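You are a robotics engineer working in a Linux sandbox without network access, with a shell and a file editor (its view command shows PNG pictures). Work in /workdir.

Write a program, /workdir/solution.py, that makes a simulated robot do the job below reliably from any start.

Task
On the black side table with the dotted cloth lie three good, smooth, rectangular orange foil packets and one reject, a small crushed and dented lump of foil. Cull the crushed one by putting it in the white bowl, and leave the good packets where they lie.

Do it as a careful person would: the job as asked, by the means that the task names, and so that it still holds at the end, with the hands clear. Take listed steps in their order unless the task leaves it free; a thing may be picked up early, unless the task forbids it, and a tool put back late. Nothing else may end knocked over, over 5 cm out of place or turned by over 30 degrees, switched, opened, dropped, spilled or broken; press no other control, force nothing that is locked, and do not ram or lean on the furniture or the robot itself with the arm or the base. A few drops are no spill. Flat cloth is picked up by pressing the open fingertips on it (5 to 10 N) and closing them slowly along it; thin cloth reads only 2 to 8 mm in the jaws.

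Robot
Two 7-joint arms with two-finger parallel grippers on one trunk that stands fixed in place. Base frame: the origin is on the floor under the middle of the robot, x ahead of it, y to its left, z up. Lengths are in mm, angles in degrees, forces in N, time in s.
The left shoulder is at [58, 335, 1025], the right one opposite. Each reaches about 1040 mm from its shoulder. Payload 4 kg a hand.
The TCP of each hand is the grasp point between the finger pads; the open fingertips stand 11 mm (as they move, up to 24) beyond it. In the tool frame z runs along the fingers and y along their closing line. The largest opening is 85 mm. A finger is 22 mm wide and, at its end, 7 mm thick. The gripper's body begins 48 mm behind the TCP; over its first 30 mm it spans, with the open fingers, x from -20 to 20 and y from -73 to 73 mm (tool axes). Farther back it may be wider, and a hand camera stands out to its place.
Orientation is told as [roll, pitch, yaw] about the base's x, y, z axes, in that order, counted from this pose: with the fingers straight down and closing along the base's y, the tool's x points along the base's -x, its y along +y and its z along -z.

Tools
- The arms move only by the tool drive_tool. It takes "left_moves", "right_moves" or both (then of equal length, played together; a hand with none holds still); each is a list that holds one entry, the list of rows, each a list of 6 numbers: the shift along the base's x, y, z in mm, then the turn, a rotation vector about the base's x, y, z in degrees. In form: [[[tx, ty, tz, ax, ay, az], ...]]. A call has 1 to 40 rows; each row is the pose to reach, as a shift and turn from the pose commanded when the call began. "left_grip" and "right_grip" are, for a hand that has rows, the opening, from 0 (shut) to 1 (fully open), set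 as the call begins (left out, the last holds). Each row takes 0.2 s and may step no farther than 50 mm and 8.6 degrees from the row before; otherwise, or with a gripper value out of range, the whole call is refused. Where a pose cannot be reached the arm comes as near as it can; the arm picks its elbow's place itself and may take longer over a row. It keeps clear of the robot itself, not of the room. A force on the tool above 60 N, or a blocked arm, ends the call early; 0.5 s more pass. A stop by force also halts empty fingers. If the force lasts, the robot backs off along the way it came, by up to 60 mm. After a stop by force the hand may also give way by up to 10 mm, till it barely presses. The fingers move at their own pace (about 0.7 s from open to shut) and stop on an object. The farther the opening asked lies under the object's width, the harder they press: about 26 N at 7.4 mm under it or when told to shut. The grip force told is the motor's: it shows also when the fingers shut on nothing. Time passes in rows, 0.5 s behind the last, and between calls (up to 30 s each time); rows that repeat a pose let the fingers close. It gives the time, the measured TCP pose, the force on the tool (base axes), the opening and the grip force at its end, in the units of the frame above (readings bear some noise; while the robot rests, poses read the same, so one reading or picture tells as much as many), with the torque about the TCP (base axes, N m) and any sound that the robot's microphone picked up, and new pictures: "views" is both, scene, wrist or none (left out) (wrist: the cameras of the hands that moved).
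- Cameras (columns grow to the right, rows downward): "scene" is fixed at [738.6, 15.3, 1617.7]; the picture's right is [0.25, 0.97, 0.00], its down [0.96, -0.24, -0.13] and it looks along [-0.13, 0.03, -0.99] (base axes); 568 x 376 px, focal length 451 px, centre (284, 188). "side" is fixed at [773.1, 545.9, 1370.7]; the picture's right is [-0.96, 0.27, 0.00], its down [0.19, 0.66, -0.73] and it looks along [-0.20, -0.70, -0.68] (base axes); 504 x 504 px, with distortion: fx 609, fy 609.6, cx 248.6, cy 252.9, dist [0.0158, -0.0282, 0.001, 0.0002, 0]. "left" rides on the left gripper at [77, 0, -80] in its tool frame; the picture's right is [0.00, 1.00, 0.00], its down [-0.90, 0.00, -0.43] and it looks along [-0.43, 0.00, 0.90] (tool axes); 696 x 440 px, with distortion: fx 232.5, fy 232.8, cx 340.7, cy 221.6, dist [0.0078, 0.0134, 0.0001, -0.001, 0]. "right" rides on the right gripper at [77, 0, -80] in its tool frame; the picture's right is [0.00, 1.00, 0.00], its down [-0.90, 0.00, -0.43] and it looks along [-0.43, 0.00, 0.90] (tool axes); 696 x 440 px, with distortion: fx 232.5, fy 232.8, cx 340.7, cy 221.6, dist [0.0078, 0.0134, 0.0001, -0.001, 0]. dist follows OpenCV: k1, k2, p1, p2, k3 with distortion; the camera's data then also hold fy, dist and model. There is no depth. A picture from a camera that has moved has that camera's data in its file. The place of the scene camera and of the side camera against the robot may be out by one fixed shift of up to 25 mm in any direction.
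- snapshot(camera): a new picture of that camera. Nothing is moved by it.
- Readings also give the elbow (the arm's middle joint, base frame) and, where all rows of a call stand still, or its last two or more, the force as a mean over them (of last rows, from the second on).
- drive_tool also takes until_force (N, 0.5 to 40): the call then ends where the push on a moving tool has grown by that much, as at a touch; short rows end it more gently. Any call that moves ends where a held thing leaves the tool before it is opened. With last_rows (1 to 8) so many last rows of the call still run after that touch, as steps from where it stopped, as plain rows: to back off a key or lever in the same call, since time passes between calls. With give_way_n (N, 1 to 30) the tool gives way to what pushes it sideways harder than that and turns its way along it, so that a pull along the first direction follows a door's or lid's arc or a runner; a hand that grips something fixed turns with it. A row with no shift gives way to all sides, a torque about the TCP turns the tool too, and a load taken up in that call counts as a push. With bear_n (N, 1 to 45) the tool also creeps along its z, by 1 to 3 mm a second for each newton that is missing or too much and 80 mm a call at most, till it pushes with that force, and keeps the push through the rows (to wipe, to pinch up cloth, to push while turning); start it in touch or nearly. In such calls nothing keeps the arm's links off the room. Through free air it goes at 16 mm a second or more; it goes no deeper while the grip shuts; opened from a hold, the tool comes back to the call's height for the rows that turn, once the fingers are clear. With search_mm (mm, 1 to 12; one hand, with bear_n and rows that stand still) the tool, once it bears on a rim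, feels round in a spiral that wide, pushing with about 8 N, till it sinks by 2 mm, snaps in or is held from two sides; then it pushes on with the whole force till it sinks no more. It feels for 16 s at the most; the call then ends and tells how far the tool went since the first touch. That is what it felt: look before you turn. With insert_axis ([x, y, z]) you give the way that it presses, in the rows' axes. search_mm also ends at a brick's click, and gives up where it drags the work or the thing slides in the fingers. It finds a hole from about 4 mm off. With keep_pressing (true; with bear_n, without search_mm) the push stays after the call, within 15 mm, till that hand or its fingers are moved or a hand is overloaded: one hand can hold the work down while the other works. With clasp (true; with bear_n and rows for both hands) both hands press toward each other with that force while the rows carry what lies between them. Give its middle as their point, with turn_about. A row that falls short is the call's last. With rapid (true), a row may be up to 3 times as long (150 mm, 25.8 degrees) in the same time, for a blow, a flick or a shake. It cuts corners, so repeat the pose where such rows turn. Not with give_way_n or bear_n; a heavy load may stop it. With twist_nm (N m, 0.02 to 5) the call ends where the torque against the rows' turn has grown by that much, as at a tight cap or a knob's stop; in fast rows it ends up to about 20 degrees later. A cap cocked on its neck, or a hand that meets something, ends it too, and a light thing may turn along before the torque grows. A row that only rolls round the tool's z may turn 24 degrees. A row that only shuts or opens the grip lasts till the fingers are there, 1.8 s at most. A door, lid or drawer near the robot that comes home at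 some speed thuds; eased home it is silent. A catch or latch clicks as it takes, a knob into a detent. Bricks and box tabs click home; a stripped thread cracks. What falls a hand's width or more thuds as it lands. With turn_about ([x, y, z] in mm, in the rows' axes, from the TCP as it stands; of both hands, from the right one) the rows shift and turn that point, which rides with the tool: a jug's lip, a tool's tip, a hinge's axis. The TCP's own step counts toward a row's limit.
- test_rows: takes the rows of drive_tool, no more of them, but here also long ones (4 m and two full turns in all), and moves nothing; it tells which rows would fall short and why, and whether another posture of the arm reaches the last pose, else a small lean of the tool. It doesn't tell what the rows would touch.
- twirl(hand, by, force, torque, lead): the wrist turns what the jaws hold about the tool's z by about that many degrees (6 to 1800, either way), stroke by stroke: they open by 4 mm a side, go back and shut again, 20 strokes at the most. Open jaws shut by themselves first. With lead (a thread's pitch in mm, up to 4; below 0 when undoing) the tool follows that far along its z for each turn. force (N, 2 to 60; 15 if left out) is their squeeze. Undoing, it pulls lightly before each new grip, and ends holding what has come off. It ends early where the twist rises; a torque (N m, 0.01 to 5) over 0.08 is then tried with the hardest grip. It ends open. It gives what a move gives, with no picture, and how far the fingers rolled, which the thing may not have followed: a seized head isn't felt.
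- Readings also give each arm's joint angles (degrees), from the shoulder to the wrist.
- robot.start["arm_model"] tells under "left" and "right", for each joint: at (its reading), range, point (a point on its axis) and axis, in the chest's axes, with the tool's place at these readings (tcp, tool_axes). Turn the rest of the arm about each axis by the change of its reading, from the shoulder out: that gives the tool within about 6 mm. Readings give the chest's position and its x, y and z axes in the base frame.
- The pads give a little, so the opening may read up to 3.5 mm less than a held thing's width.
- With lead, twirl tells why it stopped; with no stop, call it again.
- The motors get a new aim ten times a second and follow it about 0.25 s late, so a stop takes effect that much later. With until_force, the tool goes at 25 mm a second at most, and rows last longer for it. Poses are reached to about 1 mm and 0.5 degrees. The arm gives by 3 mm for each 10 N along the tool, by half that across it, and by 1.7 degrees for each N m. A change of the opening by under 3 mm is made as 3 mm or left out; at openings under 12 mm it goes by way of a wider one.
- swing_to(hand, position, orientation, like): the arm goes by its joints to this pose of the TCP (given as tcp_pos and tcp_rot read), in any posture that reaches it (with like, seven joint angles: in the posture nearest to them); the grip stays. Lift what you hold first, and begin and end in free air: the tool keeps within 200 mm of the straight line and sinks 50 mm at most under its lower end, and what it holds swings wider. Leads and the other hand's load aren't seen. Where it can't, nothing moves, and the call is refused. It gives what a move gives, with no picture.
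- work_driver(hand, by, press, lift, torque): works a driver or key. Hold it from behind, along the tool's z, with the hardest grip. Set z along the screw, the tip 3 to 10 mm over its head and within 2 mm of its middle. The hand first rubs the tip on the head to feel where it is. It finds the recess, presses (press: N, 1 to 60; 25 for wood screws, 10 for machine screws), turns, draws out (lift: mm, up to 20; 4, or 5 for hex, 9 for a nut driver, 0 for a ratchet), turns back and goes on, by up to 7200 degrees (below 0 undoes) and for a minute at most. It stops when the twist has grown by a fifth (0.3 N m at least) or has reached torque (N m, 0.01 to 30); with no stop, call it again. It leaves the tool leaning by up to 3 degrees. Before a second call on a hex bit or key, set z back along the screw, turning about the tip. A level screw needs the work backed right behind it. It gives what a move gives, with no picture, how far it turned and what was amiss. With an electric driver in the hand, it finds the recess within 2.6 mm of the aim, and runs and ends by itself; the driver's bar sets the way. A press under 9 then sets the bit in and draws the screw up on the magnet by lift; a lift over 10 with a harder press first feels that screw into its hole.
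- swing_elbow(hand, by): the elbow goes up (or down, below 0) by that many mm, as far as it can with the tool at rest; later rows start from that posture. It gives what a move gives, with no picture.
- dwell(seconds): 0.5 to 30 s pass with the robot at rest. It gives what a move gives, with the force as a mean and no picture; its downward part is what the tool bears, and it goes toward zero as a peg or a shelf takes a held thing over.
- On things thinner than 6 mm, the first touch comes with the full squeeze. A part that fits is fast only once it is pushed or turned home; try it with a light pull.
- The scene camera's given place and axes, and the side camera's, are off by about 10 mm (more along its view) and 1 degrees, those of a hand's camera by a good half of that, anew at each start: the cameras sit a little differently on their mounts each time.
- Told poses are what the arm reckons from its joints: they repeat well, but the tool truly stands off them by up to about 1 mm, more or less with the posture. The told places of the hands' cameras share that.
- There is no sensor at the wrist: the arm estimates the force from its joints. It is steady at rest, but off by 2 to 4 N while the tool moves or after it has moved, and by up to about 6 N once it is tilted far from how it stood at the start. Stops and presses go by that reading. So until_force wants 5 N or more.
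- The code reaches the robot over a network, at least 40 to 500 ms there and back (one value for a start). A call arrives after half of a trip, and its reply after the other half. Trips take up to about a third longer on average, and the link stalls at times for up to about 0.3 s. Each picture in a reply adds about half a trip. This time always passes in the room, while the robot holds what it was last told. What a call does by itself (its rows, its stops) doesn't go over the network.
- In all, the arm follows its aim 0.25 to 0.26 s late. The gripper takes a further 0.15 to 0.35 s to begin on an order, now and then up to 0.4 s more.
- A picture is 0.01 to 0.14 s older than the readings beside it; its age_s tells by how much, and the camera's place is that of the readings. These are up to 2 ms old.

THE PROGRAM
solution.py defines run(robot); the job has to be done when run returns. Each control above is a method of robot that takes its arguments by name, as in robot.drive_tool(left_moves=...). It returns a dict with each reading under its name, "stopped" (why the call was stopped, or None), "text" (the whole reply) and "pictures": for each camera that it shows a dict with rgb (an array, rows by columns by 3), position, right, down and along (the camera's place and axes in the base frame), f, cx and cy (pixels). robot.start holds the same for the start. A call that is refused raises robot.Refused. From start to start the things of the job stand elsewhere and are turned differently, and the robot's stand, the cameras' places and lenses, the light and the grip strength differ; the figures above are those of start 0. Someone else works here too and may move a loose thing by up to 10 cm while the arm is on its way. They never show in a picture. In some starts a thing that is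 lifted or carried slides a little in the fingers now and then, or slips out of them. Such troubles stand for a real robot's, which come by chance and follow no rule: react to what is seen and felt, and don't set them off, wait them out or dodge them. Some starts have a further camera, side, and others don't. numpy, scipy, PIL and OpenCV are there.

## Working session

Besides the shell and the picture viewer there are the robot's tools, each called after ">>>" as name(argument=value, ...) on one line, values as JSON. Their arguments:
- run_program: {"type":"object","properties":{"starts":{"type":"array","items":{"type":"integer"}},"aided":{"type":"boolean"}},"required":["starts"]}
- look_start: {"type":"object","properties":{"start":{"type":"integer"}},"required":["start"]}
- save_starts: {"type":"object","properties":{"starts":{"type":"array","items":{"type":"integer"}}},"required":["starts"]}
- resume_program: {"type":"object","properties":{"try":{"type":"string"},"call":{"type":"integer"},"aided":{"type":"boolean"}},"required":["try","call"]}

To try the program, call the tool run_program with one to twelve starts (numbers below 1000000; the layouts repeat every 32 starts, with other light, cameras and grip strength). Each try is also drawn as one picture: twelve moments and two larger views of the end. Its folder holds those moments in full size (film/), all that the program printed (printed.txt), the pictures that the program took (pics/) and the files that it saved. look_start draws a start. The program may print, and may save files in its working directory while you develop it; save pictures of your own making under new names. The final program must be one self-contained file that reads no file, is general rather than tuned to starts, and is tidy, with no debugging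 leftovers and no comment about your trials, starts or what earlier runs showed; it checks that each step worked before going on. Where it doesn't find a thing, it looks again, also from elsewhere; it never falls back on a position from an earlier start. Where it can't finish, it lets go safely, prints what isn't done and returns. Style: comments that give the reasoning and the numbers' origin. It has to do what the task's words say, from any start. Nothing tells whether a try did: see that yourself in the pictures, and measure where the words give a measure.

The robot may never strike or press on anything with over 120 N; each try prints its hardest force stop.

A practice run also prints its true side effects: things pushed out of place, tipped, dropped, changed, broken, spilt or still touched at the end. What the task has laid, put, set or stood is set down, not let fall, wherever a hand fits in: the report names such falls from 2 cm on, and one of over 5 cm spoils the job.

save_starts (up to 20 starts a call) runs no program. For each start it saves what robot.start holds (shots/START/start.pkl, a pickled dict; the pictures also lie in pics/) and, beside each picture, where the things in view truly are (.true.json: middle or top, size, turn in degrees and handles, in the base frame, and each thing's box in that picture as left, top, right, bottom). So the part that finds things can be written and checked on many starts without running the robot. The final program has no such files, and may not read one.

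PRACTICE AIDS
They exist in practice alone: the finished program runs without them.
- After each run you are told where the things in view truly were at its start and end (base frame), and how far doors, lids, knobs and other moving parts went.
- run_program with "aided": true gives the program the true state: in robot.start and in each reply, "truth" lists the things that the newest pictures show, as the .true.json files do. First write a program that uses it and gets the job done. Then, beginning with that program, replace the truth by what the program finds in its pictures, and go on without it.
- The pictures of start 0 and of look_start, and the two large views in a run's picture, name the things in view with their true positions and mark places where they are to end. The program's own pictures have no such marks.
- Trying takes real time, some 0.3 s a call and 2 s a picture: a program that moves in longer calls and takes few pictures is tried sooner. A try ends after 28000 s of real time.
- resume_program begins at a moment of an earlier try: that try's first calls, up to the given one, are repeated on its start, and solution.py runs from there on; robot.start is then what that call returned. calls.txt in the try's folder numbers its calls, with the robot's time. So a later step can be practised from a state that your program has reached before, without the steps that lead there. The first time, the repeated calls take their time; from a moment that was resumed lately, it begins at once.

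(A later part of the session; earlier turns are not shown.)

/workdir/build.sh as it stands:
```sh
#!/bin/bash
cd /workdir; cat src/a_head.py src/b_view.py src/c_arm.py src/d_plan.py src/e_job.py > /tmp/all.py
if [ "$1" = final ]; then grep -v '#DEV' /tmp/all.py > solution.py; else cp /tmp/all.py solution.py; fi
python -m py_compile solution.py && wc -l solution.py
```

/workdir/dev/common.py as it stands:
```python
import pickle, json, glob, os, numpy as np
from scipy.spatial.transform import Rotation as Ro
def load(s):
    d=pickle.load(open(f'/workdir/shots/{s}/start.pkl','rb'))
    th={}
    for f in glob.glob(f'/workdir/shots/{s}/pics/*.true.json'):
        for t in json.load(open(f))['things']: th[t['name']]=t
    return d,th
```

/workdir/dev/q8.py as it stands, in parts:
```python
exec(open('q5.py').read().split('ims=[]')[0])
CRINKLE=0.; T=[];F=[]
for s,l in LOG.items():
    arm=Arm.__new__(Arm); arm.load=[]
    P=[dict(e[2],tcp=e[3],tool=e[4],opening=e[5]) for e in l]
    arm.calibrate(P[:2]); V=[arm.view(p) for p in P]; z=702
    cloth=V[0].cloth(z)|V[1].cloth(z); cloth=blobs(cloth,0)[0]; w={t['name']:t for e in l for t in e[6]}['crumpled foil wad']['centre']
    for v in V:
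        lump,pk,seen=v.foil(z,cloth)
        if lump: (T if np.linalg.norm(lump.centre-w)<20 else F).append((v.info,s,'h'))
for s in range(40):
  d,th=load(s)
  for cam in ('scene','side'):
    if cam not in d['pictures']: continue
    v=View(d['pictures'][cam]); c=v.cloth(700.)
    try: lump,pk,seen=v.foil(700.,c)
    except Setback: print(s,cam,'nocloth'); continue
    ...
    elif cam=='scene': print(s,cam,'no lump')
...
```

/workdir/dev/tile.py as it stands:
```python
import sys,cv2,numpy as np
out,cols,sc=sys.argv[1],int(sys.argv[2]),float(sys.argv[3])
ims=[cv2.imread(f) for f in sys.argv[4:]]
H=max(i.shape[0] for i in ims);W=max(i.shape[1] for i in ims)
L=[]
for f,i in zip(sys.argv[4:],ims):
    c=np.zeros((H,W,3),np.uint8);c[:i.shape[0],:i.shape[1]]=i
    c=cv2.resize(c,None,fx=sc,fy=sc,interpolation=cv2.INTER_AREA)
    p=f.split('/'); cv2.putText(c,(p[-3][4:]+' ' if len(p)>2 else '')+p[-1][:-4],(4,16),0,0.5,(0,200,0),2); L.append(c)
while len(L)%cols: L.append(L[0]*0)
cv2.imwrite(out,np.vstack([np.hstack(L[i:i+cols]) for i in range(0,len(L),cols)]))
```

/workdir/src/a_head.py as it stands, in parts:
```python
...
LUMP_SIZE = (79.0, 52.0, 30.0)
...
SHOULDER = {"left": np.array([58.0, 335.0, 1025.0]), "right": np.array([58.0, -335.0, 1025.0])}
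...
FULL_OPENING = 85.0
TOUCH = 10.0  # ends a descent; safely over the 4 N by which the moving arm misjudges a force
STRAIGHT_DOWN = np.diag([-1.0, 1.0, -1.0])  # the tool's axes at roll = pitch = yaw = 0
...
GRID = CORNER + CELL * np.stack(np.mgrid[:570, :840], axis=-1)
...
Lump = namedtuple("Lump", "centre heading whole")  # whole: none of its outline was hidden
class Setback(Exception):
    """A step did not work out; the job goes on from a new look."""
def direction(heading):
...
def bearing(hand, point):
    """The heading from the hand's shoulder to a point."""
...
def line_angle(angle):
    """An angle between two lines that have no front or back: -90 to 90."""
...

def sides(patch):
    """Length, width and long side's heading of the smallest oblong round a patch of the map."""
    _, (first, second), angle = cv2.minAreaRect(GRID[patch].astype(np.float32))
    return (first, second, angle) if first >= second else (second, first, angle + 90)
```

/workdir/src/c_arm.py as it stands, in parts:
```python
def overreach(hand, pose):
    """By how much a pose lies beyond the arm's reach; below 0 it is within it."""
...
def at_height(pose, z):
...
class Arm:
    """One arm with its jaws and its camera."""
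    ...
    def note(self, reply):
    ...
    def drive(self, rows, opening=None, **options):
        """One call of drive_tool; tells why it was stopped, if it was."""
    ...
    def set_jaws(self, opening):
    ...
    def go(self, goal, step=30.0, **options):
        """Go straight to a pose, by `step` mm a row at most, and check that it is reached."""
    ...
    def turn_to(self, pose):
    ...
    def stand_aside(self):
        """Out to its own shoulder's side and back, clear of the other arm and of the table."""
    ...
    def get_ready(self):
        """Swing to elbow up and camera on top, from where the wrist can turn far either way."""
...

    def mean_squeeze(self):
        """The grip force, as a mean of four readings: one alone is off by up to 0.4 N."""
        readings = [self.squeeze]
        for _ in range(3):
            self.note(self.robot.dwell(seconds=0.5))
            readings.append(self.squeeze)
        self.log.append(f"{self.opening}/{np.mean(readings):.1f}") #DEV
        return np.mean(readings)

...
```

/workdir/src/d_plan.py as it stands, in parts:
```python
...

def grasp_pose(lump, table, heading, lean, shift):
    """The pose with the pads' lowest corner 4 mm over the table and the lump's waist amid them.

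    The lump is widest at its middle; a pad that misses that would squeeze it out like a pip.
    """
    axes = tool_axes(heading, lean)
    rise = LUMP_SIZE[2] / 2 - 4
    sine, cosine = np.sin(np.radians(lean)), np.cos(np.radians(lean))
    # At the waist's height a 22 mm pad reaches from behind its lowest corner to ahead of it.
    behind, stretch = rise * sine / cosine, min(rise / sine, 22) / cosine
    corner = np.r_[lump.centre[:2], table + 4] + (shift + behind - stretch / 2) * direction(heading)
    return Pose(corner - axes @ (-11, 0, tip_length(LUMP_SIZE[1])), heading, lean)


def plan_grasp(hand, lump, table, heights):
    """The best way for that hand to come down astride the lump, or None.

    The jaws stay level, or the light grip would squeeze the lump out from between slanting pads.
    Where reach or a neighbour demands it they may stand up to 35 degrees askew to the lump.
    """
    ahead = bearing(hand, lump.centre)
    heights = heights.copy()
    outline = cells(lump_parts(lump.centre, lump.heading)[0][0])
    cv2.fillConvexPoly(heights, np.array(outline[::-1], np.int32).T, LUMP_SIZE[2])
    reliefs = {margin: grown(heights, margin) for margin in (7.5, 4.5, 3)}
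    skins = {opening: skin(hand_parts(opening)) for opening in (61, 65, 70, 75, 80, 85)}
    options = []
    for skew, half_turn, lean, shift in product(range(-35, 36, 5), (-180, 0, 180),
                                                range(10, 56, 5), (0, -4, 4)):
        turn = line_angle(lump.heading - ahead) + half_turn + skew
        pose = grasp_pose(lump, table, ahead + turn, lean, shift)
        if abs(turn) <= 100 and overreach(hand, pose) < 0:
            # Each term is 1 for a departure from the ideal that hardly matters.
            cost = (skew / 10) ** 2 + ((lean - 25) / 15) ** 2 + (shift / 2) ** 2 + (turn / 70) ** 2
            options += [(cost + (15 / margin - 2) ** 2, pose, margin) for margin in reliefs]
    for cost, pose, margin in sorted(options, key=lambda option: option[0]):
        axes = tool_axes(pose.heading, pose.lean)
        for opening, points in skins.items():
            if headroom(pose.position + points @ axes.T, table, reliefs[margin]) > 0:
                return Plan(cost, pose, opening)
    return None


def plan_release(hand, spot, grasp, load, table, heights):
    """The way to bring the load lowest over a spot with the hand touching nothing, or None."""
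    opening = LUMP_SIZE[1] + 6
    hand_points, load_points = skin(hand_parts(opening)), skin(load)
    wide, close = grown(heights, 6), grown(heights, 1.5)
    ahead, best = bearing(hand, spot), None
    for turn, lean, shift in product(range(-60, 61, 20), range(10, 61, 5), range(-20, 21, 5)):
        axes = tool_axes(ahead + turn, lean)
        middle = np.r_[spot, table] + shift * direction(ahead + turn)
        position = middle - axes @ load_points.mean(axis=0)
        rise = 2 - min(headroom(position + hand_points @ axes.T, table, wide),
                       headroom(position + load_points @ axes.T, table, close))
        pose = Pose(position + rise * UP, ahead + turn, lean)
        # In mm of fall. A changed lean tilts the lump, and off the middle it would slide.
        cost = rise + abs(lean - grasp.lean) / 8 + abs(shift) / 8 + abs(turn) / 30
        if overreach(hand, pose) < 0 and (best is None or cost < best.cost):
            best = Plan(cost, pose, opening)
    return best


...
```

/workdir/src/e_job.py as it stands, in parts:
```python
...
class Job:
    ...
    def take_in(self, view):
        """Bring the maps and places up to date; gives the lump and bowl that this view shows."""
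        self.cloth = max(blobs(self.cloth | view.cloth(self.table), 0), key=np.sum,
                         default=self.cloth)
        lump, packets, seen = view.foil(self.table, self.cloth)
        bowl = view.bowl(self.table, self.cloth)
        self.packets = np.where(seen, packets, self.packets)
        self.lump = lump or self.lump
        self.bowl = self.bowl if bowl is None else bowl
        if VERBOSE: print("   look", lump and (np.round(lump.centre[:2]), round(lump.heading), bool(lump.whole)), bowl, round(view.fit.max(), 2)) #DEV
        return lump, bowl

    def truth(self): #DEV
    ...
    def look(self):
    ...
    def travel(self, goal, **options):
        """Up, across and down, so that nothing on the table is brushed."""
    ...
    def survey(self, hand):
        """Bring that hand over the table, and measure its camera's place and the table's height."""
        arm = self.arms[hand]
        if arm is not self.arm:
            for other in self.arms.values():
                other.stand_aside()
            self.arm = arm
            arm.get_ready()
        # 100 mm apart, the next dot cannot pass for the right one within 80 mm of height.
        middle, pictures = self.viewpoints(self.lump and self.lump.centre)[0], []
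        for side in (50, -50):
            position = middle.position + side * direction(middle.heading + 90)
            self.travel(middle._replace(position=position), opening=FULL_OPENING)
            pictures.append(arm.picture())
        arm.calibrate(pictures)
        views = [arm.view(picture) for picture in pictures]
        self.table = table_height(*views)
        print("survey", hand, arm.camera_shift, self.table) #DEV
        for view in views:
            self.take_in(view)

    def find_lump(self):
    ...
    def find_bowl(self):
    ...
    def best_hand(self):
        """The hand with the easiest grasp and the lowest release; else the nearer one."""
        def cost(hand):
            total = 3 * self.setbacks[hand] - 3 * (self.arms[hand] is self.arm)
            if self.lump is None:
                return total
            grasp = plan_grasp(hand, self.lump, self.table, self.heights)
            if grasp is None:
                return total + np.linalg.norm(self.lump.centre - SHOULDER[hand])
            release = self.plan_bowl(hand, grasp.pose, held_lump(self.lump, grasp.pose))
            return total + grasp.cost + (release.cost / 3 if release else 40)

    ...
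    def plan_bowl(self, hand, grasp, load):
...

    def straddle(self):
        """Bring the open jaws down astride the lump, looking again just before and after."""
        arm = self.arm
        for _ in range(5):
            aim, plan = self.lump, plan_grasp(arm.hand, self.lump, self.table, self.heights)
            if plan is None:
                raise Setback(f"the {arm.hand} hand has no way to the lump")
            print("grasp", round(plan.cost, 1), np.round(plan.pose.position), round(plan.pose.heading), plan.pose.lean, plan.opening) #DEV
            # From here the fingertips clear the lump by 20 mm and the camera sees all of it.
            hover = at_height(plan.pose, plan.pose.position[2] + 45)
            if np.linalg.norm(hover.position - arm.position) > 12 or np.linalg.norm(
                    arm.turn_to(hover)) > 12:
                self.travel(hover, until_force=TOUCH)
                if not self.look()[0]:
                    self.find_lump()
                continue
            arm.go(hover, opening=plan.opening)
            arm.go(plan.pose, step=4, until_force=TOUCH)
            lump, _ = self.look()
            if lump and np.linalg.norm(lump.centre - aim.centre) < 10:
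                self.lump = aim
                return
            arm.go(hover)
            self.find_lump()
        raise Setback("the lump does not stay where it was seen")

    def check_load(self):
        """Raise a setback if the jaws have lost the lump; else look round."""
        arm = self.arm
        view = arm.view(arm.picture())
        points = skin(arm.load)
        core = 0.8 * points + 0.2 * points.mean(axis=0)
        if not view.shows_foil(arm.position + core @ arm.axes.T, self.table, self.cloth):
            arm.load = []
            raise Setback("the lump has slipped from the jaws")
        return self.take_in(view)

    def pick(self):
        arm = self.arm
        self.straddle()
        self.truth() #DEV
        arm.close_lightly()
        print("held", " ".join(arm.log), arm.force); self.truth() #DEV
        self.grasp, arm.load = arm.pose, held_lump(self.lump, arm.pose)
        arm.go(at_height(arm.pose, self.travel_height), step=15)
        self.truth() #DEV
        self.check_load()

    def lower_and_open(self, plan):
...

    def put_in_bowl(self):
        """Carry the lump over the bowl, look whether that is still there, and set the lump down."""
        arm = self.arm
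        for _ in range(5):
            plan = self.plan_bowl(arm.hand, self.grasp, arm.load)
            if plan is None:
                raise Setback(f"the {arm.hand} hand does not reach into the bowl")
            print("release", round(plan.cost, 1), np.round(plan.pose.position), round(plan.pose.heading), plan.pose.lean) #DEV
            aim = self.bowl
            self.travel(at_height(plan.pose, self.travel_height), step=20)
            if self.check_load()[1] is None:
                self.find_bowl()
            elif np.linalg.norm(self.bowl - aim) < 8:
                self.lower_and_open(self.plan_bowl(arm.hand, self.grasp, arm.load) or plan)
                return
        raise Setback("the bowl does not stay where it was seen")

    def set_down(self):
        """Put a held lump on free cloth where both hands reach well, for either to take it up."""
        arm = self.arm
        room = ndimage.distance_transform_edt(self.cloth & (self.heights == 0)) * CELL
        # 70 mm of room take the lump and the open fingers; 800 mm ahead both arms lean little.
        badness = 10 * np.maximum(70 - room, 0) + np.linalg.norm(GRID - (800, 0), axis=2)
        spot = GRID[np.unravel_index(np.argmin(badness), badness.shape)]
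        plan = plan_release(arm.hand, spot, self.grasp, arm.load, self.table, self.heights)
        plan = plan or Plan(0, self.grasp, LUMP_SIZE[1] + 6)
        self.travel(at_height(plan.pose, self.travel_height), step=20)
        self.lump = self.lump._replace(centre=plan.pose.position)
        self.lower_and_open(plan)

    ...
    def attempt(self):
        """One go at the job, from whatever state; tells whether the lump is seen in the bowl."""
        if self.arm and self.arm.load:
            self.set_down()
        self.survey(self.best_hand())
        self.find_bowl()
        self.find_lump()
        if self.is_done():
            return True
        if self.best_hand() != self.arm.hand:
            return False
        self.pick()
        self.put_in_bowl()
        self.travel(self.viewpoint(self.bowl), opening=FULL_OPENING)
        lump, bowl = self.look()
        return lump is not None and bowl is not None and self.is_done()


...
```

>>> run_program(starts=[1,22,18], aided=true)

```text
start 1: the program ran to its end; ended at 374 s after 216 calls; force stops 0; side effects: foil wad broken; picture: runs/034_start1/film.png
truly, at the start (base frame, mm): crumpled foil wad middle [887.0, -38.0, 717.0], turned 95.0 degrees; rag bowl middle [746.0, -220.0, 736.0], turned 49.0 degrees
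truly, at the end (base frame, mm): crumpled foil wad middle [891.0, -24.0, 717.0], turned 72.0 degrees; rag bowl middle [746.0, -220.0, 736.0], turned 49.0 degrees; gold foil packet middle [800.0, 170.0, 713.0], turned 0.0 degrees; gold foil packet middle [1000.0, -60.0, 713.0], turned -90.0 degrees; gold foil packet middle [1000.0, 140.0, 713.0], turned -70.0 degrees
survey right [-3.3  -1.45  8.7 ] 701.0
survey left [4.8 8.4 4.1] 704.0
survey right [-3.1 -1.2  9.1] 701.0
survey left [4.8 8.4 4.3] 702.0
survey right [-3.1 -1.7  9.1] 701.0
survey left [4.8 8.4 4.3] 702.0
survey right [-5.05 -1.45  7.7 ] 702.0
grasp 11.1 [883. -44. 728.] 60 45 85
grasp 17.1 [884. -45. 728.] 61 50 85
   wad in tool [-4. -0. 12.] 34 0 [1.9, 0.8, 0.6]
held 55.5/1.6 55.2/0.1 54.0/0.1 53.2/0.1 53.2/0.0 52.0/0.1 52.0/0.1 51.1/0.1 50.0/0.1 49.2/0.5 49.2/0.1 48.8/0.9 48.8/0.6 48.8/0.2 48.4/1.3 48.4/0.9 48.8/0.5 [3.3, 0.3, 1.1]
   wad in tool [ 6. -3. 23.] 12 1 [3.3, 0.3, 1.1]
   wad in tool [-69.  -4.  86.] 11 1 [2.0, 0.6, -0.6]
   foil share 0.01
Setback: the lump has slipped from the jaws
survey left [4.55 8.4  4.1 ] 702.0
Not done: the crushed lump is not in the bowl.

start 22: the program ran to its end; ended at 159 s after 92 calls; force stops 0; side effects: none; picture: runs/034_start22/film.png
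truly, at the start (base frame, mm): crumpled foil wad middle [923.0, 89.0, 717.0], turned -159.0 degrees; rag bowl middle [799.0, -118.0, 736.0], turned -18.0 degrees
truly, at the end (base frame, mm): crumpled foil wad middle [800.0, -119.0, 725.0], turned -162.0 degrees; rag bowl middle [799.0, -118.0, 736.0], turned -18.0 degrees; gold foil packet middle [1050.0, -2.0, 713.0], turned -90.0 degrees; gold foil packet middle [850.0, 228.0, 713.0], turned 0.0 degrees
survey right [ 2.1  -2.15  5.7 ] 701.0
grasp 2.8 [914.  88. 727.] 22 50 75
grasp 2.8 [915.  88. 727.] 21 50 75
   wad in tool [-2.  1. 12.] 1 0 [0.4, 1.7, 2.5]
held 55.2/0.1 54.5/0.1 53.3/0.1 53.3/0.1 52.3/0.1 51.6/0.8 51.6/0.8 51.6/0.6 [0.1, 1.9, 2.2]
   wad in tool [-2.  0. 13.] 1 0 [0.1, 1.9, 2.2]
   wad in tool [-3.  1. 12.] 1 1 [1.4, 3.0, 0.1]
   foil share 0.86
release 40.5 [ 801. -116.  751.] 16 25
   foil share 0.92
The crushed lump lies in the bowl.

start 18: the program ran to its end; ended at 888 s after 519 calls; force stops 0; side effects: foil wad broken; picture: runs/034_start18/film.png
truly, at the start (base frame, mm): crumpled foil wad middle [838.0, 185.0, 717.0], turned 105.0 degrees; rag bowl middle [842.0, -175.0, 736.0], turned 155.0 degrees
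truly, at the end (base frame, mm): crumpled foil wad middle [842.0, -175.0, 725.0], turned -170.0 degrees; rag bowl middle [842.0, -175.0, 736.0], turned 155.0 degrees; gold foil packet middle [1004.0, 50.0, 713.0], turned -90.0 degrees; gold foil packet middle [804.0, 280.0, 713.0], turned 0.0 degrees
survey left [-5.25  1.45 -1.45] 701.0
grasp 1.4 [838. 193. 728.] -71 35 70
grasp 1.4 [837. 192. 728.] -71 35 75
   wad in tool [-1.  1. 13.] -4 0 [0.4, -0.4, -0.8]
held 55.1/0.1 54.0/0.1 53.3/0.0 53.3/0.1 52.5/0.2 52.2/1.2 52.5/0.6 52.5/0.7 [0.5, -0.4, -0.8]
   wad in tool [-1.  0. 14.] -3 0 [0.5, -0.4, -0.8]
   wad in tool [-1. -0. 13.] -3 0 [-0.3, 0.4, -0.5]
   foil share 0.91
release 50.7 [ 846. -179.  760.] -33 45
   foil share 0.0
Setback: the lump has slipped from the jaws
survey left [-5.5   1.2  -1.45] 701.0
grasp 3.4 [829. 147. 728.] -75 35 80
grasp 3.4 [829. 145. 728.] -75 35 80
   wad in tool [-0.  1. 13.] -10 0 [-0.7, 1.0, -0.4]
held 55.1/0.1 54.0/0.0 53.3/0.3 53.3/0.1 52.9/0.5 52.9/0.5 53.3/0.2 52.9/1.1 52.9/0.6 52.9/0.6 [0.8, 1.1, -0.1]
   wad in tool [-2. -1. 13.] -5 0 [0.8, 1.1, -0.1]
   wad in tool [-2.  0. 14.] -5 1 [1.0, 0.2, -0.2]
   foil share 0.88
release 50.7 [ 846. -180.  760.] -33 45
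   foil share 0.0
Setback: the lump has slipped from the jaws
survey right [-8.65  1.45  6.  ] 702.0
survey left [-5.5   0.95 -1.2 ] 701.0
grasp 0.6 [837.  17. 729.] -58 30 75
grasp 0.6 [836.  15. 729.] -58 30 70
   wad in tool [ 1.  2. 13.] -2 0 [1.3, 0.9, 0.5]
held 55.1/0.0 54.4/0.1 53.3/0.1 52.5/0.1 52.5/0.1 51.4/0.3 51.1/1.2 51.4/0.6 51.1/1.4 [1.1, 0.8, 0.7]
   wad in tool [ 1.  0. 14.] -1 0 [1.1, 0.8, 0.7]
   wad in tool [ 0.  0. 13.] 0 0 [0.1, 0.9, 0.6]
   foil share 0.94
release 52.3 [ 845. -180.  760.] -33 45
   foil share 0.91
release 49.5 [ 849. -179.  756.] -33 45
   foil share 0.84
release 49.5 [ 849. -179.  756.] -33 45
   foil share 0.89
release 49.5 [ 849. -179.  756.] -33 45
   foil share 0.93
release 49.5 [ 849. -179.  756.] -33 45
   foil share 0.89
Setback: the bowl does not stay where it was seen
survey right [-8.4   1.45  6.  ] 702.0
grasp 0.6 [793.   6. 730.] -27 30 75
grasp 0.6 [794.   5. 730.] -27 30 75
   wad in tool [ 1.  1. 15.] 3 0 [0.9, 0.5, 1.4]
held 55.1/0.0 54.0/0.1 53.3/0.1 53.3/0.1 52.2/0.1 52.2/0.1 51.4/0.8 51.4/0.4 51.4/1.5 51.1/1.7 50.3/0.0 49.2/0.0 49.2/0.1 48.5/0.1 47.4/0.1 46.2/0.0 46.2/0.1 45.5/0.2 45.1/1.2 45.1/0.4 45.1/1.5 44.8/1.9 45.1/0.1 44.4/0.1 43.3/0.0 42.5/0.0 42.5/0.1 41.1/0.1 41.1/0.0 40.0/0.1 39.6/0.3 39.2/1.2 39.6/0.9 39.2/1.5 [0.0, -0.1, 0.6]
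   wad in tool [ 2.  0. 16.] 1 0 [0.0, -0.1, 0.6]
   wad in tool [ 2.  0. 17.] 1 1 [0.6, 0.3, 0.9]
   foil share 0.54
release 33.1 [ 839. -176.  748.] 12 20
   foil share 0.55
The crushed lump lies in the bowl.
```

```bash
cd /workdir && cat > src/z_exp.py <<'E'
def wiggle(arm, wide):
    across = arm.axes[:, 1]
    for opening in np.linspace(wide, 55.5, int((wide - 55.5) / 3.2) + 1)[1:]:
        amp = (wide - opening) / 2
        rows = [np.r_[amp * np.sin(2 * np.pi * k / 10) * across, 0, 0, 0] for k in [0] * 2 + list(range(21)) + [0]]
        arm.drive(rows, opening)


def run(robot):
    th={t['name']:t for t in robot.start['truth']}
    w=np.array(th['crumpled foil wad']['centre'])
    rng=np.random.default_rng(int(robot.start['pictures']['scene']['rgb'].sum()))
    hand='left' if rng.random()<.5 else 'right'
    arms={h:Arm(robot,h) for h in SHOULDER}
    for a in arms.values(): a.stand_aside()
    arm=arms[hand]; arm.get_ready()
    def wad():
        t=[t for t in robot.snapshot(camera=hand)['truth'] if 'wad' in t['name']][0]
        return np.round((t["centre"] - arm.position) @ arm.axes).astype(int).tolist(), round(line_angle(t["yaw"] - arm.pose.heading)), t["tilt"]
    out=[]
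    for a in np.arange(54,49.9,-.125):
        arm.set_jaws(a+3.6); arm.set_jaws(a); out.append(f"{a:.2f}:{arm.opening}")
    print(hand,' '.join(out))
    lump=Lump(w,th['crumpled foil wad']['yaw'],True); ahead=bearing(hand,w)
    skew=rng.choice([-28,-15,-6,6,15,28]); hd=ahead+line_angle(lump.heading+skew-ahead)
    for lean in range(25,56,5):
        pose=grasp_pose(lump,702,hd,lean,0)
        if overreach(hand,pose)<0: break
    wide=85 if abs(skew)>10 else 72
    arm.go(at_height(pose,830),opening=wide); arm.go(pose,step=10); a0=wad(); wiggle(arm,wide); print('lean',lean,a0,wad())
    out=[]; arm.log=[]
    for a in np.arange(53,49.4,-.2):
        arm.set_jaws(a+3.6); arm.set_jaws(a); f=arm.mean_squeeze(); out.append(f"{a:.1f}:{arm.opening}/{f:.1f}")
    print(' '.join(out), wad())
E
cat src/a_head.py src/b_view.py src/c_arm.py src/d_plan.py src/z_exp.py > solution.py
```

```text
(no output)
```

>>> run_program(starts=[14,46,31,63,30,62], aided=true)

```text
start 14: the program ran to its end; ended at 257 s after 175 calls; force stops 0; side effects: foil wad is still touched; picture: runs/035_start14/film.png
truly, at the start (base frame, mm): crumpled foil wad middle [798.0, 50.0, 717.0], turned -175.0 degrees; rag bowl middle [701.0, -172.0, 736.0], turned 159.0 degrees
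truly, at the end (base frame, mm): crumpled foil wad middle [795.0, 50.0, 717.0], turned -170.0 degrees; rag bowl middle [701.0, -172.0, 736.0], turned 159.0 degrees; gold foil packet middle [750.0, 188.0, 713.0], turned 0.0 degrees; gold foil packet middle [950.0, -42.0, 713.0], turned -90.0 degrees; gold foil packet middle [950.0, 158.0, 713.0], turned -70.0 degrees
right 54.00:54.5 53.88:54.5 53.75:54.5 53.62:54.5 53.50:53.1 53.38:53.1 53.25:53.1 53.12:53.1 53.00:53.1 52.88:53.1 52.75:53.1 52.62:53.1 52.50:52.5 52.38:52.5 52.25:51.9 52.12:51.9 52.00:51.9 51.88:51.9 51.75:51.9 51.62:51.9 51.50:51.3 51.38:51.3 51.25:51.3 51.12:51.3 51.00:51.3 50.88:51.3 50.75:51.3 50.62:51.3 50.50:49.9 50.38:49.9 50.25:49.9 50.12:49.9 50.00:49.9
lean 25 ([0, -1, 13], -6, 0) ([-3, -2, 12], -2, 0)
53.0:53.1/0.1 52.8:53.1/0.1 52.6:53.1/0.1 52.4:51.9/0.1 52.2:51.9/0.1 52.0:51.9/0.1 51.8:51.9/0.1 51.6:51.9/0.1 51.4:51.6/0.9 51.2:51.6/0.5 51.0:51.6/0.3 50.8:51.3/0.8 50.6:51.6/0.6 50.4:51.3/1.7 50.2:50.8/2.2 50.0:50.8/2.2 49.8:50.8/2.7 49.6:50.8/2.9 49.4:50.8/2.7 ([-3, 0, 13], -1, 0)

start 46: the program ran to its end; ended at 281 s after 175 calls; force stops 0; side effects: none; picture: runs/035_start46/film.png
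truly, at the start (base frame, mm): crumpled foil wad middle [798.0, 50.0, 717.0], turned -175.0 degrees; rag bowl middle [701.0, -172.0, 736.0], turned 159.0 degrees
truly, at the end (base frame, mm): crumpled foil wad middle [795.0, 49.0, 717.0], turned -170.0 degrees; rag bowl middle [701.0, -172.0, 736.0], turned 159.0 degrees; gold foil packet middle [750.0, 188.0, 713.0], turned 0.0 degrees; gold foil packet middle [950.0, -42.0, 713.0], turned -90.0 degrees; gold foil packet middle [950.0, 158.0, 713.0], turned -70.0 degrees
left 54.00:54.3 53.88:54.3 53.75:54.3 53.62:54.3 53.50:53.2 53.38:53.2 53.25:53.2 53.12:53.2 53.00:53.2 52.88:53.2 52.75:53.2 52.62:53.2 52.50:52.4 52.38:52.4 52.25:52.4 52.12:52.4 52.00:52.4 51.88:52.4 51.75:52.4 51.62:51.2 51.50:51.2 51.38:51.2 51.25:51.2 51.12:51.2 51.00:51.2 50.88:51.2 50.75:51.2 50.62:51.2 50.50:50.4 50.38:50.4 50.25:50.4 50.12:50.4 50.00:50.4
lean 25 ([0, 0, 14], -6, 0) ([-3, -1, 12], -1, 0)
53.0:52.4/0.1 52.8:53.2/0.1 52.6:53.2/0.1 52.4:52.4/0.0 52.2:52.4/0.1 52.0:52.4/0.1 51.8:52.4/0.1 51.6:52.4/0.0 51.4:51.6/0.6 51.2:52.0/0.4 51.0:51.2/1.2 50.8:51.6/0.7 50.6:51.2/1.3 50.4:51.2/1.5 50.2:51.2/2.1 50.0:51.2/1.8 49.8:51.2/2.1 49.6:51.2/1.9 49.4:49.7/0.1 ([-3, 0, 13], -1, 0)

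start 31: the program ran to its end; ended at 290 s after 179 calls; force stops 0; side effects: none; picture: runs/035_start31/film.png
truly, at the start (base frame, mm): crumpled foil wad middle [788.0, 85.0, 717.0], turned -158.0 degrees; rag bowl middle [864.0, -99.0, 736.0], turned -71.0 degrees; gold foil packet middle [800.0, 328.0, 713.0], turned 0.0 degrees
truly, at the end (base frame, mm): crumpled foil wad middle [812.0, 114.0, 717.0], turned -130.0 degrees; rag bowl middle [864.0, -99.0, 736.0], turned -71.0 degrees; gold foil packet middle [1000.0, 98.0, 713.0], turned -90.0 degrees; gold foil packet middle [800.0, 328.0, 713.0], turned 0.0 degrees; gold foil packet middle [1000.0, 298.0, 713.0], turned -70.0 degrees
right 54.00:54.1 53.88:54.1 53.75:54.1 53.62:54.1 53.50:53.1 53.38:53.1 53.25:53.1 53.12:53.1 53.00:53.1 52.88:53.1 52.75:53.1 52.62:53.1 52.50:53.1 52.38:52.1 52.25:52.1 52.12:52.1 52.00:52.1 51.88:52.1 51.75:52.1 51.62:52.1 51.50:51.2 51.38:51.2 51.25:51.2 51.12:51.2 51.00:51.2 50.88:51.2 50.75:51.2 50.62:51.2 50.50:50.2 50.38:50.2 50.25:50.2 50.12:50.2 50.00:50.2
lean 25 ([0, 0, 14], -28, 0) ([33, -2, 30], -3, 0)
53.0:53.1/0.1 52.8:53.1/0.0 52.6:53.1/0.1 52.4:52.1/0.0 52.2:52.1/0.1 52.0:52.1/0.1 51.8:52.1/0.1 51.6:52.1/0.1 51.4:51.2/0.1 51.2:51.2/0.1 51.0:51.2/0.1 50.8:51.2/0.1 50.6:51.2/0.1 50.4:50.2/0.1 50.2:50.2/0.1 50.0:50.2/0.1 49.8:50.2/0.0 49.6:50.2/0.1 49.4:49.2/0.0 ([35, 0, 30], 0, 0)

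start 63: the program ran to its end; ended at 283 s after 179 calls; force stops 0; side effects: foil wad is still touched; picture: runs/035_start63/film.png
truly, at the start (base frame, mm): crumpled foil wad middle [788.0, 85.0, 717.0], turned -158.0 degrees; rag bowl middle [864.0, -99.0, 736.0], turned -71.0 degrees
truly, at the end (base frame, mm): crumpled foil wad middle [786.0, 85.0, 717.0], turned -174.0 degrees; rag bowl middle [864.0, -99.0, 736.0], turned -71.0 degrees; gold foil packet middle [1000.0, 98.0, 713.0], turned -90.0 degrees; gold foil packet middle [800.0, 328.0, 713.0], turned 0.0 degrees; gold foil packet middle [1000.0, 298.0, 713.0], turned -70.0 degrees
right 54.00:53.9 53.88:53.9 53.75:53.9 53.62:53.9 53.50:53.1 53.38:53.1 53.25:53.1 53.12:53.1 53.00:53.1 52.88:53.1 52.75:53.1 52.62:53.1 52.50:53.1 52.38:51.9 52.25:51.9 52.12:51.9 52.00:51.9 51.88:51.9 51.75:51.9 51.62:51.9 51.50:51.9 51.38:51.3 51.25:51.3 51.12:51.3 51.00:51.3 50.88:51.3 50.75:51.3 50.62:51.3 50.50:49.9 50.38:49.9 50.25:49.9 50.12:49.9 50.00:49.9
lean 25 ([0, 0, 15], 15, 0) ([-2, -3, 14], -2, 0)
53.0:53.1/0.1 52.8:53.1/0.0 52.6:53.1/0.1 52.4:52.5/0.1 52.2:52.5/0.1 52.0:52.5/0.1 51.8:52.5/0.1 51.6:51.6/0.5 51.4:51.6/0.3 51.2:51.9/0.2 51.0:51.3/0.9 50.8:51.6/0.5 50.6:51.3/1.1 50.4:51.3/1.7 50.2:51.3/2.0 50.0:50.8/2.1 49.8:50.8/1.9 49.6:50.8/2.0 49.4:51.3/2.2 ([-2, 0, 14], -1, 0)

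start 30: the program ran to its end; ended at 337 s after 179 calls; force stops 0; side effects: foil wad broken; picture: runs/035_start30/film.png
truly, at the start (base frame, mm): crumpled foil wad middle [859.0, -54.0, 717.0], turned 5.0 degrees; rag bowl middle [742.0, -180.0, 736.0], turned 179.0 degrees
truly, at the end (base frame, mm): crumpled foil wad middle [874.0, -57.0, 717.0], turned -13.0 degrees; rag bowl middle [742.0, -180.0, 736.0], turned 179.0 degrees; gold foil packet middle [950.0, -74.0, 713.0], turned -90.0 degrees; gold foil packet middle [950.0, 126.0, 713.0], turned -70.0 degrees; gold foil packet middle [750.0, 156.0, 713.0], turned 0.0 degrees
right 54.00:54.4 53.88:54.4 53.75:54.4 53.62:54.4 53.50:53.2 53.38:53.2 53.25:53.2 53.12:53.2 53.00:53.2 52.88:53.2 52.75:53.2 52.62:53.2 52.50:52.4 52.38:52.4 52.25:52.4 52.12:52.4 52.00:52.4 51.88:52.4 51.75:52.4 51.62:52.4 51.50:51.2 51.38:51.2 51.25:51.2 51.12:51.2 51.00:51.2 50.88:51.2 50.75:51.2 50.62:51.2 50.50:50.4 50.38:50.4 50.25:50.4 50.12:50.4 50.00:50.4
lean 30 ([1, 0, 15], 15, 0) ([12, -1, 22], -4, 0)
53.0:52.4/0.1 52.8:53.2/0.0 52.6:53.2/0.1 52.4:52.4/0.1 52.2:52.4/0.1 52.0:52.4/0.1 51.8:52.4/0.0 51.6:52.4/0.1 51.4:51.6/0.6 51.2:51.6/0.5 51.0:51.6/0.4 50.8:51.6/1.4 50.6:51.6/0.8 50.4:51.2/1.8 50.2:50.4/0.1 50.0:50.4/0.1 49.8:49.6/0.1 49.6:49.6/0.1 49.4:49.6/0.0 ([14, 0, 23], -3, 0)

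start 62: the program ran to its end; ended at 259 s after 175 calls; force stops 0; side effects: foil wad broken; picture: runs/035_start62/film.png
truly, at the start (base frame, mm): crumpled foil wad middle [859.0, -54.0, 717.0], turned 5.0 degrees; rag bowl middle [742.0, -180.0, 736.0], turned 179.0 degrees
truly, at the end (base frame, mm): crumpled foil wad middle [864.0, -54.0, 717.0], turned -1.0 degrees; rag bowl middle [742.0, -180.0, 736.0], turned 179.0 degrees; gold foil packet middle [950.0, -74.0, 713.0], turned -90.0 degrees; gold foil packet middle [950.0, 126.0, 713.0], turned -70.0 degrees; gold foil packet middle [750.0, 156.0, 713.0], turned 0.0 degrees
right 54.00:54.5 53.88:54.5 53.75:54.5 53.62:54.5 53.50:53.1 53.38:53.1 53.25:53.1 53.12:53.1 53.00:53.1 52.88:53.1 52.75:53.1 52.62:53.1 52.50:52.5 52.38:52.5 52.25:52.5 52.12:52.5 52.00:52.5 51.88:52.5 51.75:52.5 51.62:52.5 51.50:51.3 51.38:51.3 51.25:51.3 51.12:51.3 51.00:51.3 50.88:51.3 50.75:51.3 50.62:51.3 50.50:50.5 50.38:50.5 50.25:50.5 50.12:50.5 50.00:50.5
lean 25 ([0, 1, 14], 6, 0) ([3, -1, 15], 1, 0)
53.0:52.5/0.1 52.8:53.1/0.2 52.6:53.1/0.1 52.4:52.5/0.1 52.2:52.5/0.1 52.0:52.5/0.1 51.8:52.5/0.0 51.6:52.5/0.0 51.4:51.6/0.3 51.2:51.6/0.3 51.0:51.6/0.4 50.8:51.3/1.2 50.6:51.6/0.7 50.4:51.3/1.6 50.2:50.5/0.1 50.0:50.5/0.1 49.8:50.5/0.0 49.6:49.3/0.1 49.4:49.3/0.1 ([5, 0, 16], 0, 0)
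```

```bash
cd /workdir && ls runs/034_start18/pics/*left.png | xargs -n1 basename | tr '\n' ' '; cat runs/034_start18/pics/$(ls runs/034_start18/pics | grep json | sed -n 12p) | head -c 900; ls runs/034_start18/pics | grep -c true; p=runs/034_start18/pics; python dev/tile.py dev/a.png 3 0.7 $(ls $p/*left.png | tail -14 | head -6)
```

```text
000_left.png 008_left.png 011_left.png 014_left.png 016_left.png 020_left.png 024_left.png 025_left.png 100_left.png 103_left.png 104_left.png 107_left.png 110_left.png 112_left.png 115_left.png 117_left.png 121_left.png 124_left.png 126_left.png 209_left.png 211_left.png 212_left.png 215_left.png 233_left.png 236_left.png 238_left.png 240_left.png 243_left.png 247_left.png 248_left.png 312_left.png 314_left.png 315_left.png 317_left.png 319_left.png 321_left.png 323_left.png 326_left.png 328_left.png 330_left.png 332_left.png 334_left.png 336_left.png {"position": [843.0, 175.2, 837.8], "right": [-0.9454, -0.3258, 0.0039], "down": [-0.3222, 0.9332, -0.1588], "along": [0.0482, -0.1513, -0.9873], "f": 232.5, "cx": 340.7, "cy": 221.6, "fy": 232.8, "dist": [0.0078, 0.0134, 0.0001, -0.001, 0], "model": "radial", "age_s": 0.031}0
```

View /workdir/dev/a.png

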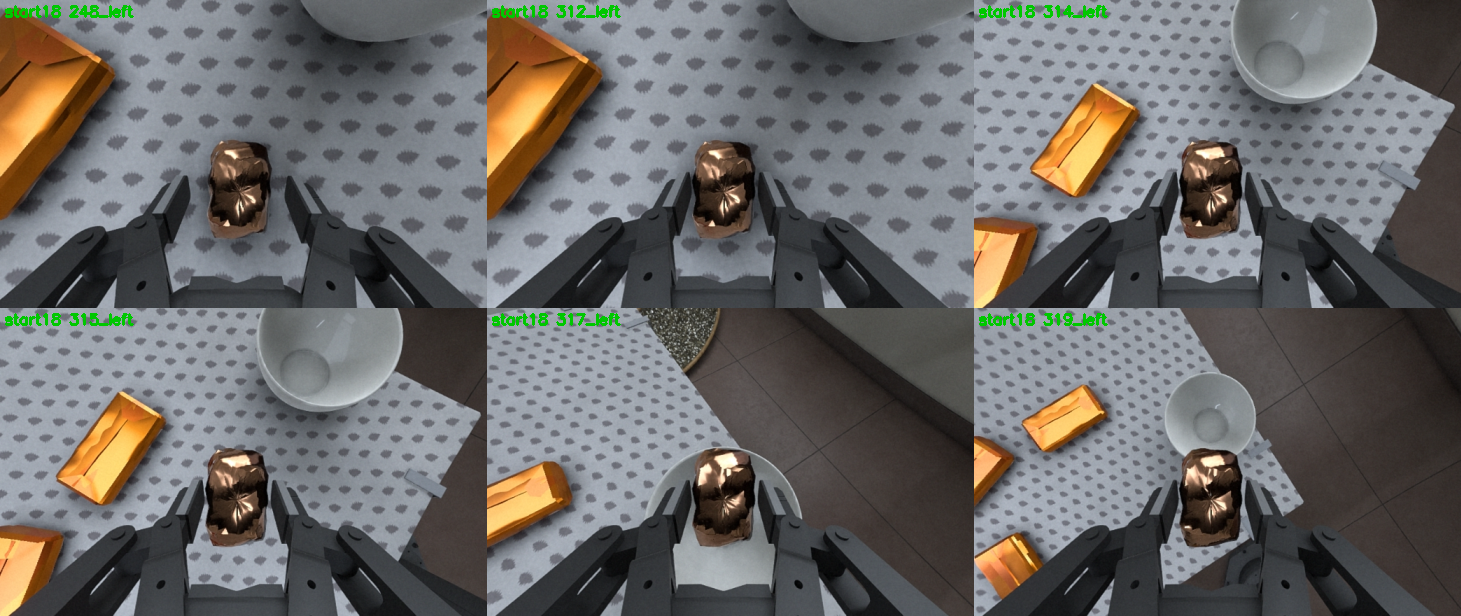

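```bash
cd /workdir && python - <<'E'
a=open('src/a_head.py').read()
i=a.index('def sides(')
a=a[:i]+'''def sides(patch):
    """Length, width and heading of a patch of the map, along its axes of inertia."""
    points = GRID[patch]
    across, along = np.linalg.eigh(np.cov(points.T))[1].T
    return np.ptp(points @ along), np.ptp(points @ across), np.degrees(np.arctan2(*along[::-1]))


'''
open('src/a_head.py','w').write(a)
E
cd dev; sed -i 's/{line_angle(lump.heading-w\[.yaw.\]):.0f}/{line_angle(lump.heading-w["yaw"]):.1f}/' q5.py; python q5.py | sed -E 's/ b(\[[^]]*\]|-)0\.[0-9]+//g' | cut -c1-200; python q8.py 2>&1 | tail -3 | cut -c1-300
```

```text
1 [-3.6 -1.2  9.1] z700.0 t4 | [1.  0.4] -2.1 | [ 1.3 -0. ] -3.0 | [1.3 2.1] -4.3 | -
9 [-1.7 -5.3 -9.9] z702.0 t3 | [-2.8 -0.9] -1.7! | - | [-1.5 -0.4] -0.9 | -
18 [-5.5  1.7 -1.2] z703.0 t3 | [ 2.1 -0.3] -2.6 | [ 2.6 -0.3] -4.9 | [ 0.7 -0.2] -2.4 | -
20 [-3.9 -3.9  3.1] z704.0 t3 | [0.5 1. ] 0.3 | [ 0.  -0.5] -0.5 | [-0.5  1.3] -1.1 | -
8 [-2.9 -1.9 11.5] z702.0 t3 | [ 0.9 -0.3] -1.5 | [ 0.7 -0.4] -0.0 | [ 0.9 -0.8] -1.9 | [ 3.9 -0.6] -19.4!
38 [-2.2 -6.5  7.7] z700.0 t3 | [2.2 1.2] -1.0 | [3.5 1.4] -6.6! | [0.7 1. ] -3.1 | [  70.9 -545.4] 5.6!
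7 [-4.1  6.  -1.9] z703.0 t3 | [-2.  -0.7] -0.7 | [-2.2 -2. ] -4.5 | [0.2 0.3] -2.0 | -
21 [-1.2 -4.3  9.6] z704.0 t4 | [ 3.3 -3. ] -1.2 | [ 3.6 -4.6] 0.5 | [2.3 1.8] -0.6 | -
    if lump: (T if np.linalg.norm(lump.centre-w)<20 else F).append((v.info,s,'h'))
                                                                    ^^^^^^
AttributeError: 'View' object has no attribute 'info'
```

```bash
cd /workdir && python - <<'E'
c=open('src/c_arm.py').read()
i=c.index('    def mean_squeeze')
c=c[:i]+'''    def shuffle(self, opening):
        """Nudge the lump to and fro with the open pads, which turns it square to them.

        Squeezing would not: rubber pads hold it askew, till it creeps round and drops out. A
        stroke turns it by about 0.4 degrees for each mm that it is pushed.
        """
        sway = 7 * np.sin(np.linspace(0, 4 * np.pi, 21))
        self.drive([np.r_[by * self.axes[:, 1], 0, 0, 0] for by in np.r_[0, 0, 0, sway, 0]], opening)

    def pat(self, opening):
        """Close to an opening from 3.6 mm wider, as the jaws make no step under 3 mm.

        Gives the grip force as a mean of four readings: one alone is off by up to 0.4 N.
        """
        self.set_jaws(opening + 3.6)
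        self.set_jaws(opening)
        readings = [self.squeeze]
        for _ in range(3):
            self.note(self.robot.dwell(seconds=0.5))
            readings.append(self.squeeze)
        self.log.append(f"{self.opening}/{np.mean(readings):.1f}") #DEV
        return np.mean(readings)

    def close_lightly(self):
        """Feel for the lump a millimetre at a time, and hold it with about 1 N.

        Asked for over 1 mm under its width, the jaws would crush it further with 20 N. They close
        to whole millimetres, and asked for a little less than one they end firmest on it.
        """
        self.log = [] #DEV
        width, squarings = LUMP_SIZE[1] + 2, 0
        while width > LUMP_SIZE[2] - 5:  # as narrow as a lump that stands on its side
            asked = width - 0.2
            squeeze = self.pat(asked)
            if squeeze < CONTACT and width < LUMP_SIZE[1]:
                squeeze = self.pat(asked)  # a touch that is missed here would end in a crush
            if squeeze < CONTACT:
                width -= 1
            elif width >= LUMP_SIZE[1] and squarings < 4:  # too wide, so it lies askew
                self.shuffle(asked + 3.6)
                self.log.append("sq") #DEV
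                squarings += 1
            else:
                for _ in range(5):
                    if squeeze < 2 * CONTACT:
                        squeeze = self.pat(asked)
                return
        raise Setback("the jaws do not find the lump")


'''
open('src/c_arm.py','w').write(c)
a=open('src/a_head.py').read()
a=a.replace('TOUCH = 10.0','CONTACT = 0.3  # a grip force that shows a touch; in free air it reads up to 0.2\nTOUCH = 10.0')
open('src/a_head.py','w').write(a)
d=open('src/d_plan.py').read()
d=d.replace('''    # At the waist's height a 22 mm pad reaches from behind its lowest corner to ahead of it.
    behind, stretch = rise * sine / cosine, min(rise / sine, 22) / cosine
    corner = np.r_[lump.centre[:2], table + 4] + (shift + behind - stretch / 2) * direction(heading)
''','''    # At the waist's height a 22 mm pad reaches from behind its lowest corner to ahead of it;
    # higher up it slants back, which is worth another 2 mm.
    behind, stretch = rise * sine / cosine, min(rise / sine, 22) / cosine
    corner = np.r_[lump.centre[:2], table + 4] + (behind - stretch / 2 + 2) * direction(heading)
''').replace("def grasp_pose(lump, table, heading, lean, shift):","def grasp_pose(lump, table, heading, lean):")
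d=d.replace('''    for skew, half_turn, lean, shift in product(range(-35, 36, 5), (-180, 0, 180),
                                                range(10, 56, 5), (0, -4, 4)):
''','''    for skew, half_turn, lean in product(range(-35, 36, 5), (-180, 0, 180), range(10, 56, 5)):
''').replace("ahead + turn, lean, shift)\n        if abs","ahead + turn, lean)\n        if abs").replace("(skew / 10) ** 2 + ((lean - 25) / 15) ** 2 + (shift / 2) ** 2 +","abs(skew) / 4 + ((lean - 25) / 15) ** 2 +")
d=d.replace("The lump is widest at its middle; a pad that misses that would squeeze it out like a pip.","Pads that missed its middle would spin the lump away instead of turning it square.")
open('src/d_plan.py','w').write(d)

e=open('src/e_job.py').read()
i=e.index('    def straddle'); j=e.index('    def check_load')
e=e[:i]+'''    def straddle(self):
        """Bring the open jaws down astride the lump, and get it square and centred in them."""
        arm = self.arm
        for _ in range(16):
            plan = plan_grasp(arm.hand, self.lump, self.table, self.heights)
            if plan is None:
                raise Setback(f"the {arm.hand} hand has no way to the lump")
            print("grasp", round(plan.cost, 1), np.round(plan.pose.position), round(plan.pose.heading), plan.pose.lean, plan.opening, round(line_angle(plan.pose.heading - self.lump.heading))) #DEV
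            # From here the fingertips clear the lump by 20 mm and the camera sees all of it.
            hover = at_height(plan.pose, plan.pose.position[2] + 45)
            if (np.linalg.norm(hover.position - arm.position) > 15
                    or np.linalg.norm(arm.turn_to(hover)) > 15):
                self.travel(hover, opening=FULL_OPENING, until_force=TOUCH)
            else:
                arm.go(hover, opening=plan.opening)
                arm.go(plan.pose, step=4, until_force=TOUCH)
                if self.square_up():
                    return
                arm.set_jaws(plan.opening)
                arm.go(hover, step=10)
            lump, _ = self.look()
            if not (lump and lump.whole):
                self.find_lump()
        raise Setback("the lump does not come to lie between the jaws")

    def square_up(self):
        """Nudge the lump if it lies between the jaws; tells whether it is then fit to be gripped."""
        def misfit():
            lump, _ = self.look()
            if lump is None:
                return np.inf, np.inf
            self.truth() #DEV
            ideal = grasp_pose(lump, self.table, pose.heading, pose.lean)
            print("   misfit", np.round((ideal.position - pose.position) @ np.array([direction(pose.heading), direction(pose.heading + 90)]).T, 1), round(line_angle(lump.heading - pose.heading), 1), lump.whole) #DEV
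            return (np.linalg.norm(ideal.position - pose.position),
                    np.radians(abs(line_angle(lump.heading - pose.heading))))

        pose = self.arm.pose
        offset, skew = misfit()
        if offset > 8 or skew > np.radians(42):
            return False
        # What it spans between the edges of 25 mm long pads, if the skew is misjudged by 4 degrees.
        skew += np.radians(4)
        span = LUMP_SIZE[1] / np.cos(skew) + 25 * np.tan(skew)
        for opening in (span + 3.3, span):
            self.arm.shuffle(opening)
        offset, skew = misfit()
        return offset < 7 and skew < np.radians(7)

'''+e[j:]
e=e.replace('''        self.straddle()
        self.truth() #DEV
''','''        self.straddle()
''')
e=e.replace('''        self.lump = lump or self.lump
''','''        if lump and (lump.whole or self.lump is None):
            self.lump = lump
''')
e=e.replace('''        for view in views:
            self.take_in(view)
''','''        self.cloth = np.zeros_like(self.cloth)  # the scene camera's is too rough to be kept
        for view in views:
            self.take_in(view)
''')
i=e.index('    def put_in_bowl'); j=e.index('    def set_down')
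e=e[:i]+'''    def put_in_bowl(self):
        """Carry the lump over the bowl, look whether that is still there, and set the lump down."""
        arm, confirmed = self.arm, False
        for _ in range(5):
            aim, plan = self.bowl, self.plan_bowl(arm.hand, self.grasp, arm.load)
            if plan is None:
                raise Setback(f"the {arm.hand} hand does not reach into the bowl")
            print("release", round(plan.cost, 1), np.round(plan.pose.position), round(plan.pose.heading), plan.pose.lean) #DEV
            self.travel(at_height(plan.pose, self.travel_height), step=20)
            _, bowl = self.check_load()
            if confirmed if bowl is None else np.linalg.norm(bowl - aim) < 6:
                self.lower_and_open(plan)
                return
            if bowl is None:  # gone, or hidden by the hand: look from higher up
                self.find_bowl()
                confirmed = np.linalg.norm(self.bowl - aim) < 6
        raise Setback("the bowl does not stay where it was seen")

'''+e[j:]
e=e.replace("3 * self.setbacks[hand] - 3 * (self.arms[hand] is self.arm)","3 * self.setbacks[hand] - 6 * (self.arms[hand] is self.arm)")
e=e.replace('''        if self.best_hand() != self.arm.hand:
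            return False
''','''        if self.best_hand() != self.arm.hand:
            raise Setback("the other hand is better placed")
''')
open('src/e_job.py','w').write(e)
E
./build.sh
```

```text
859 solution.py
```

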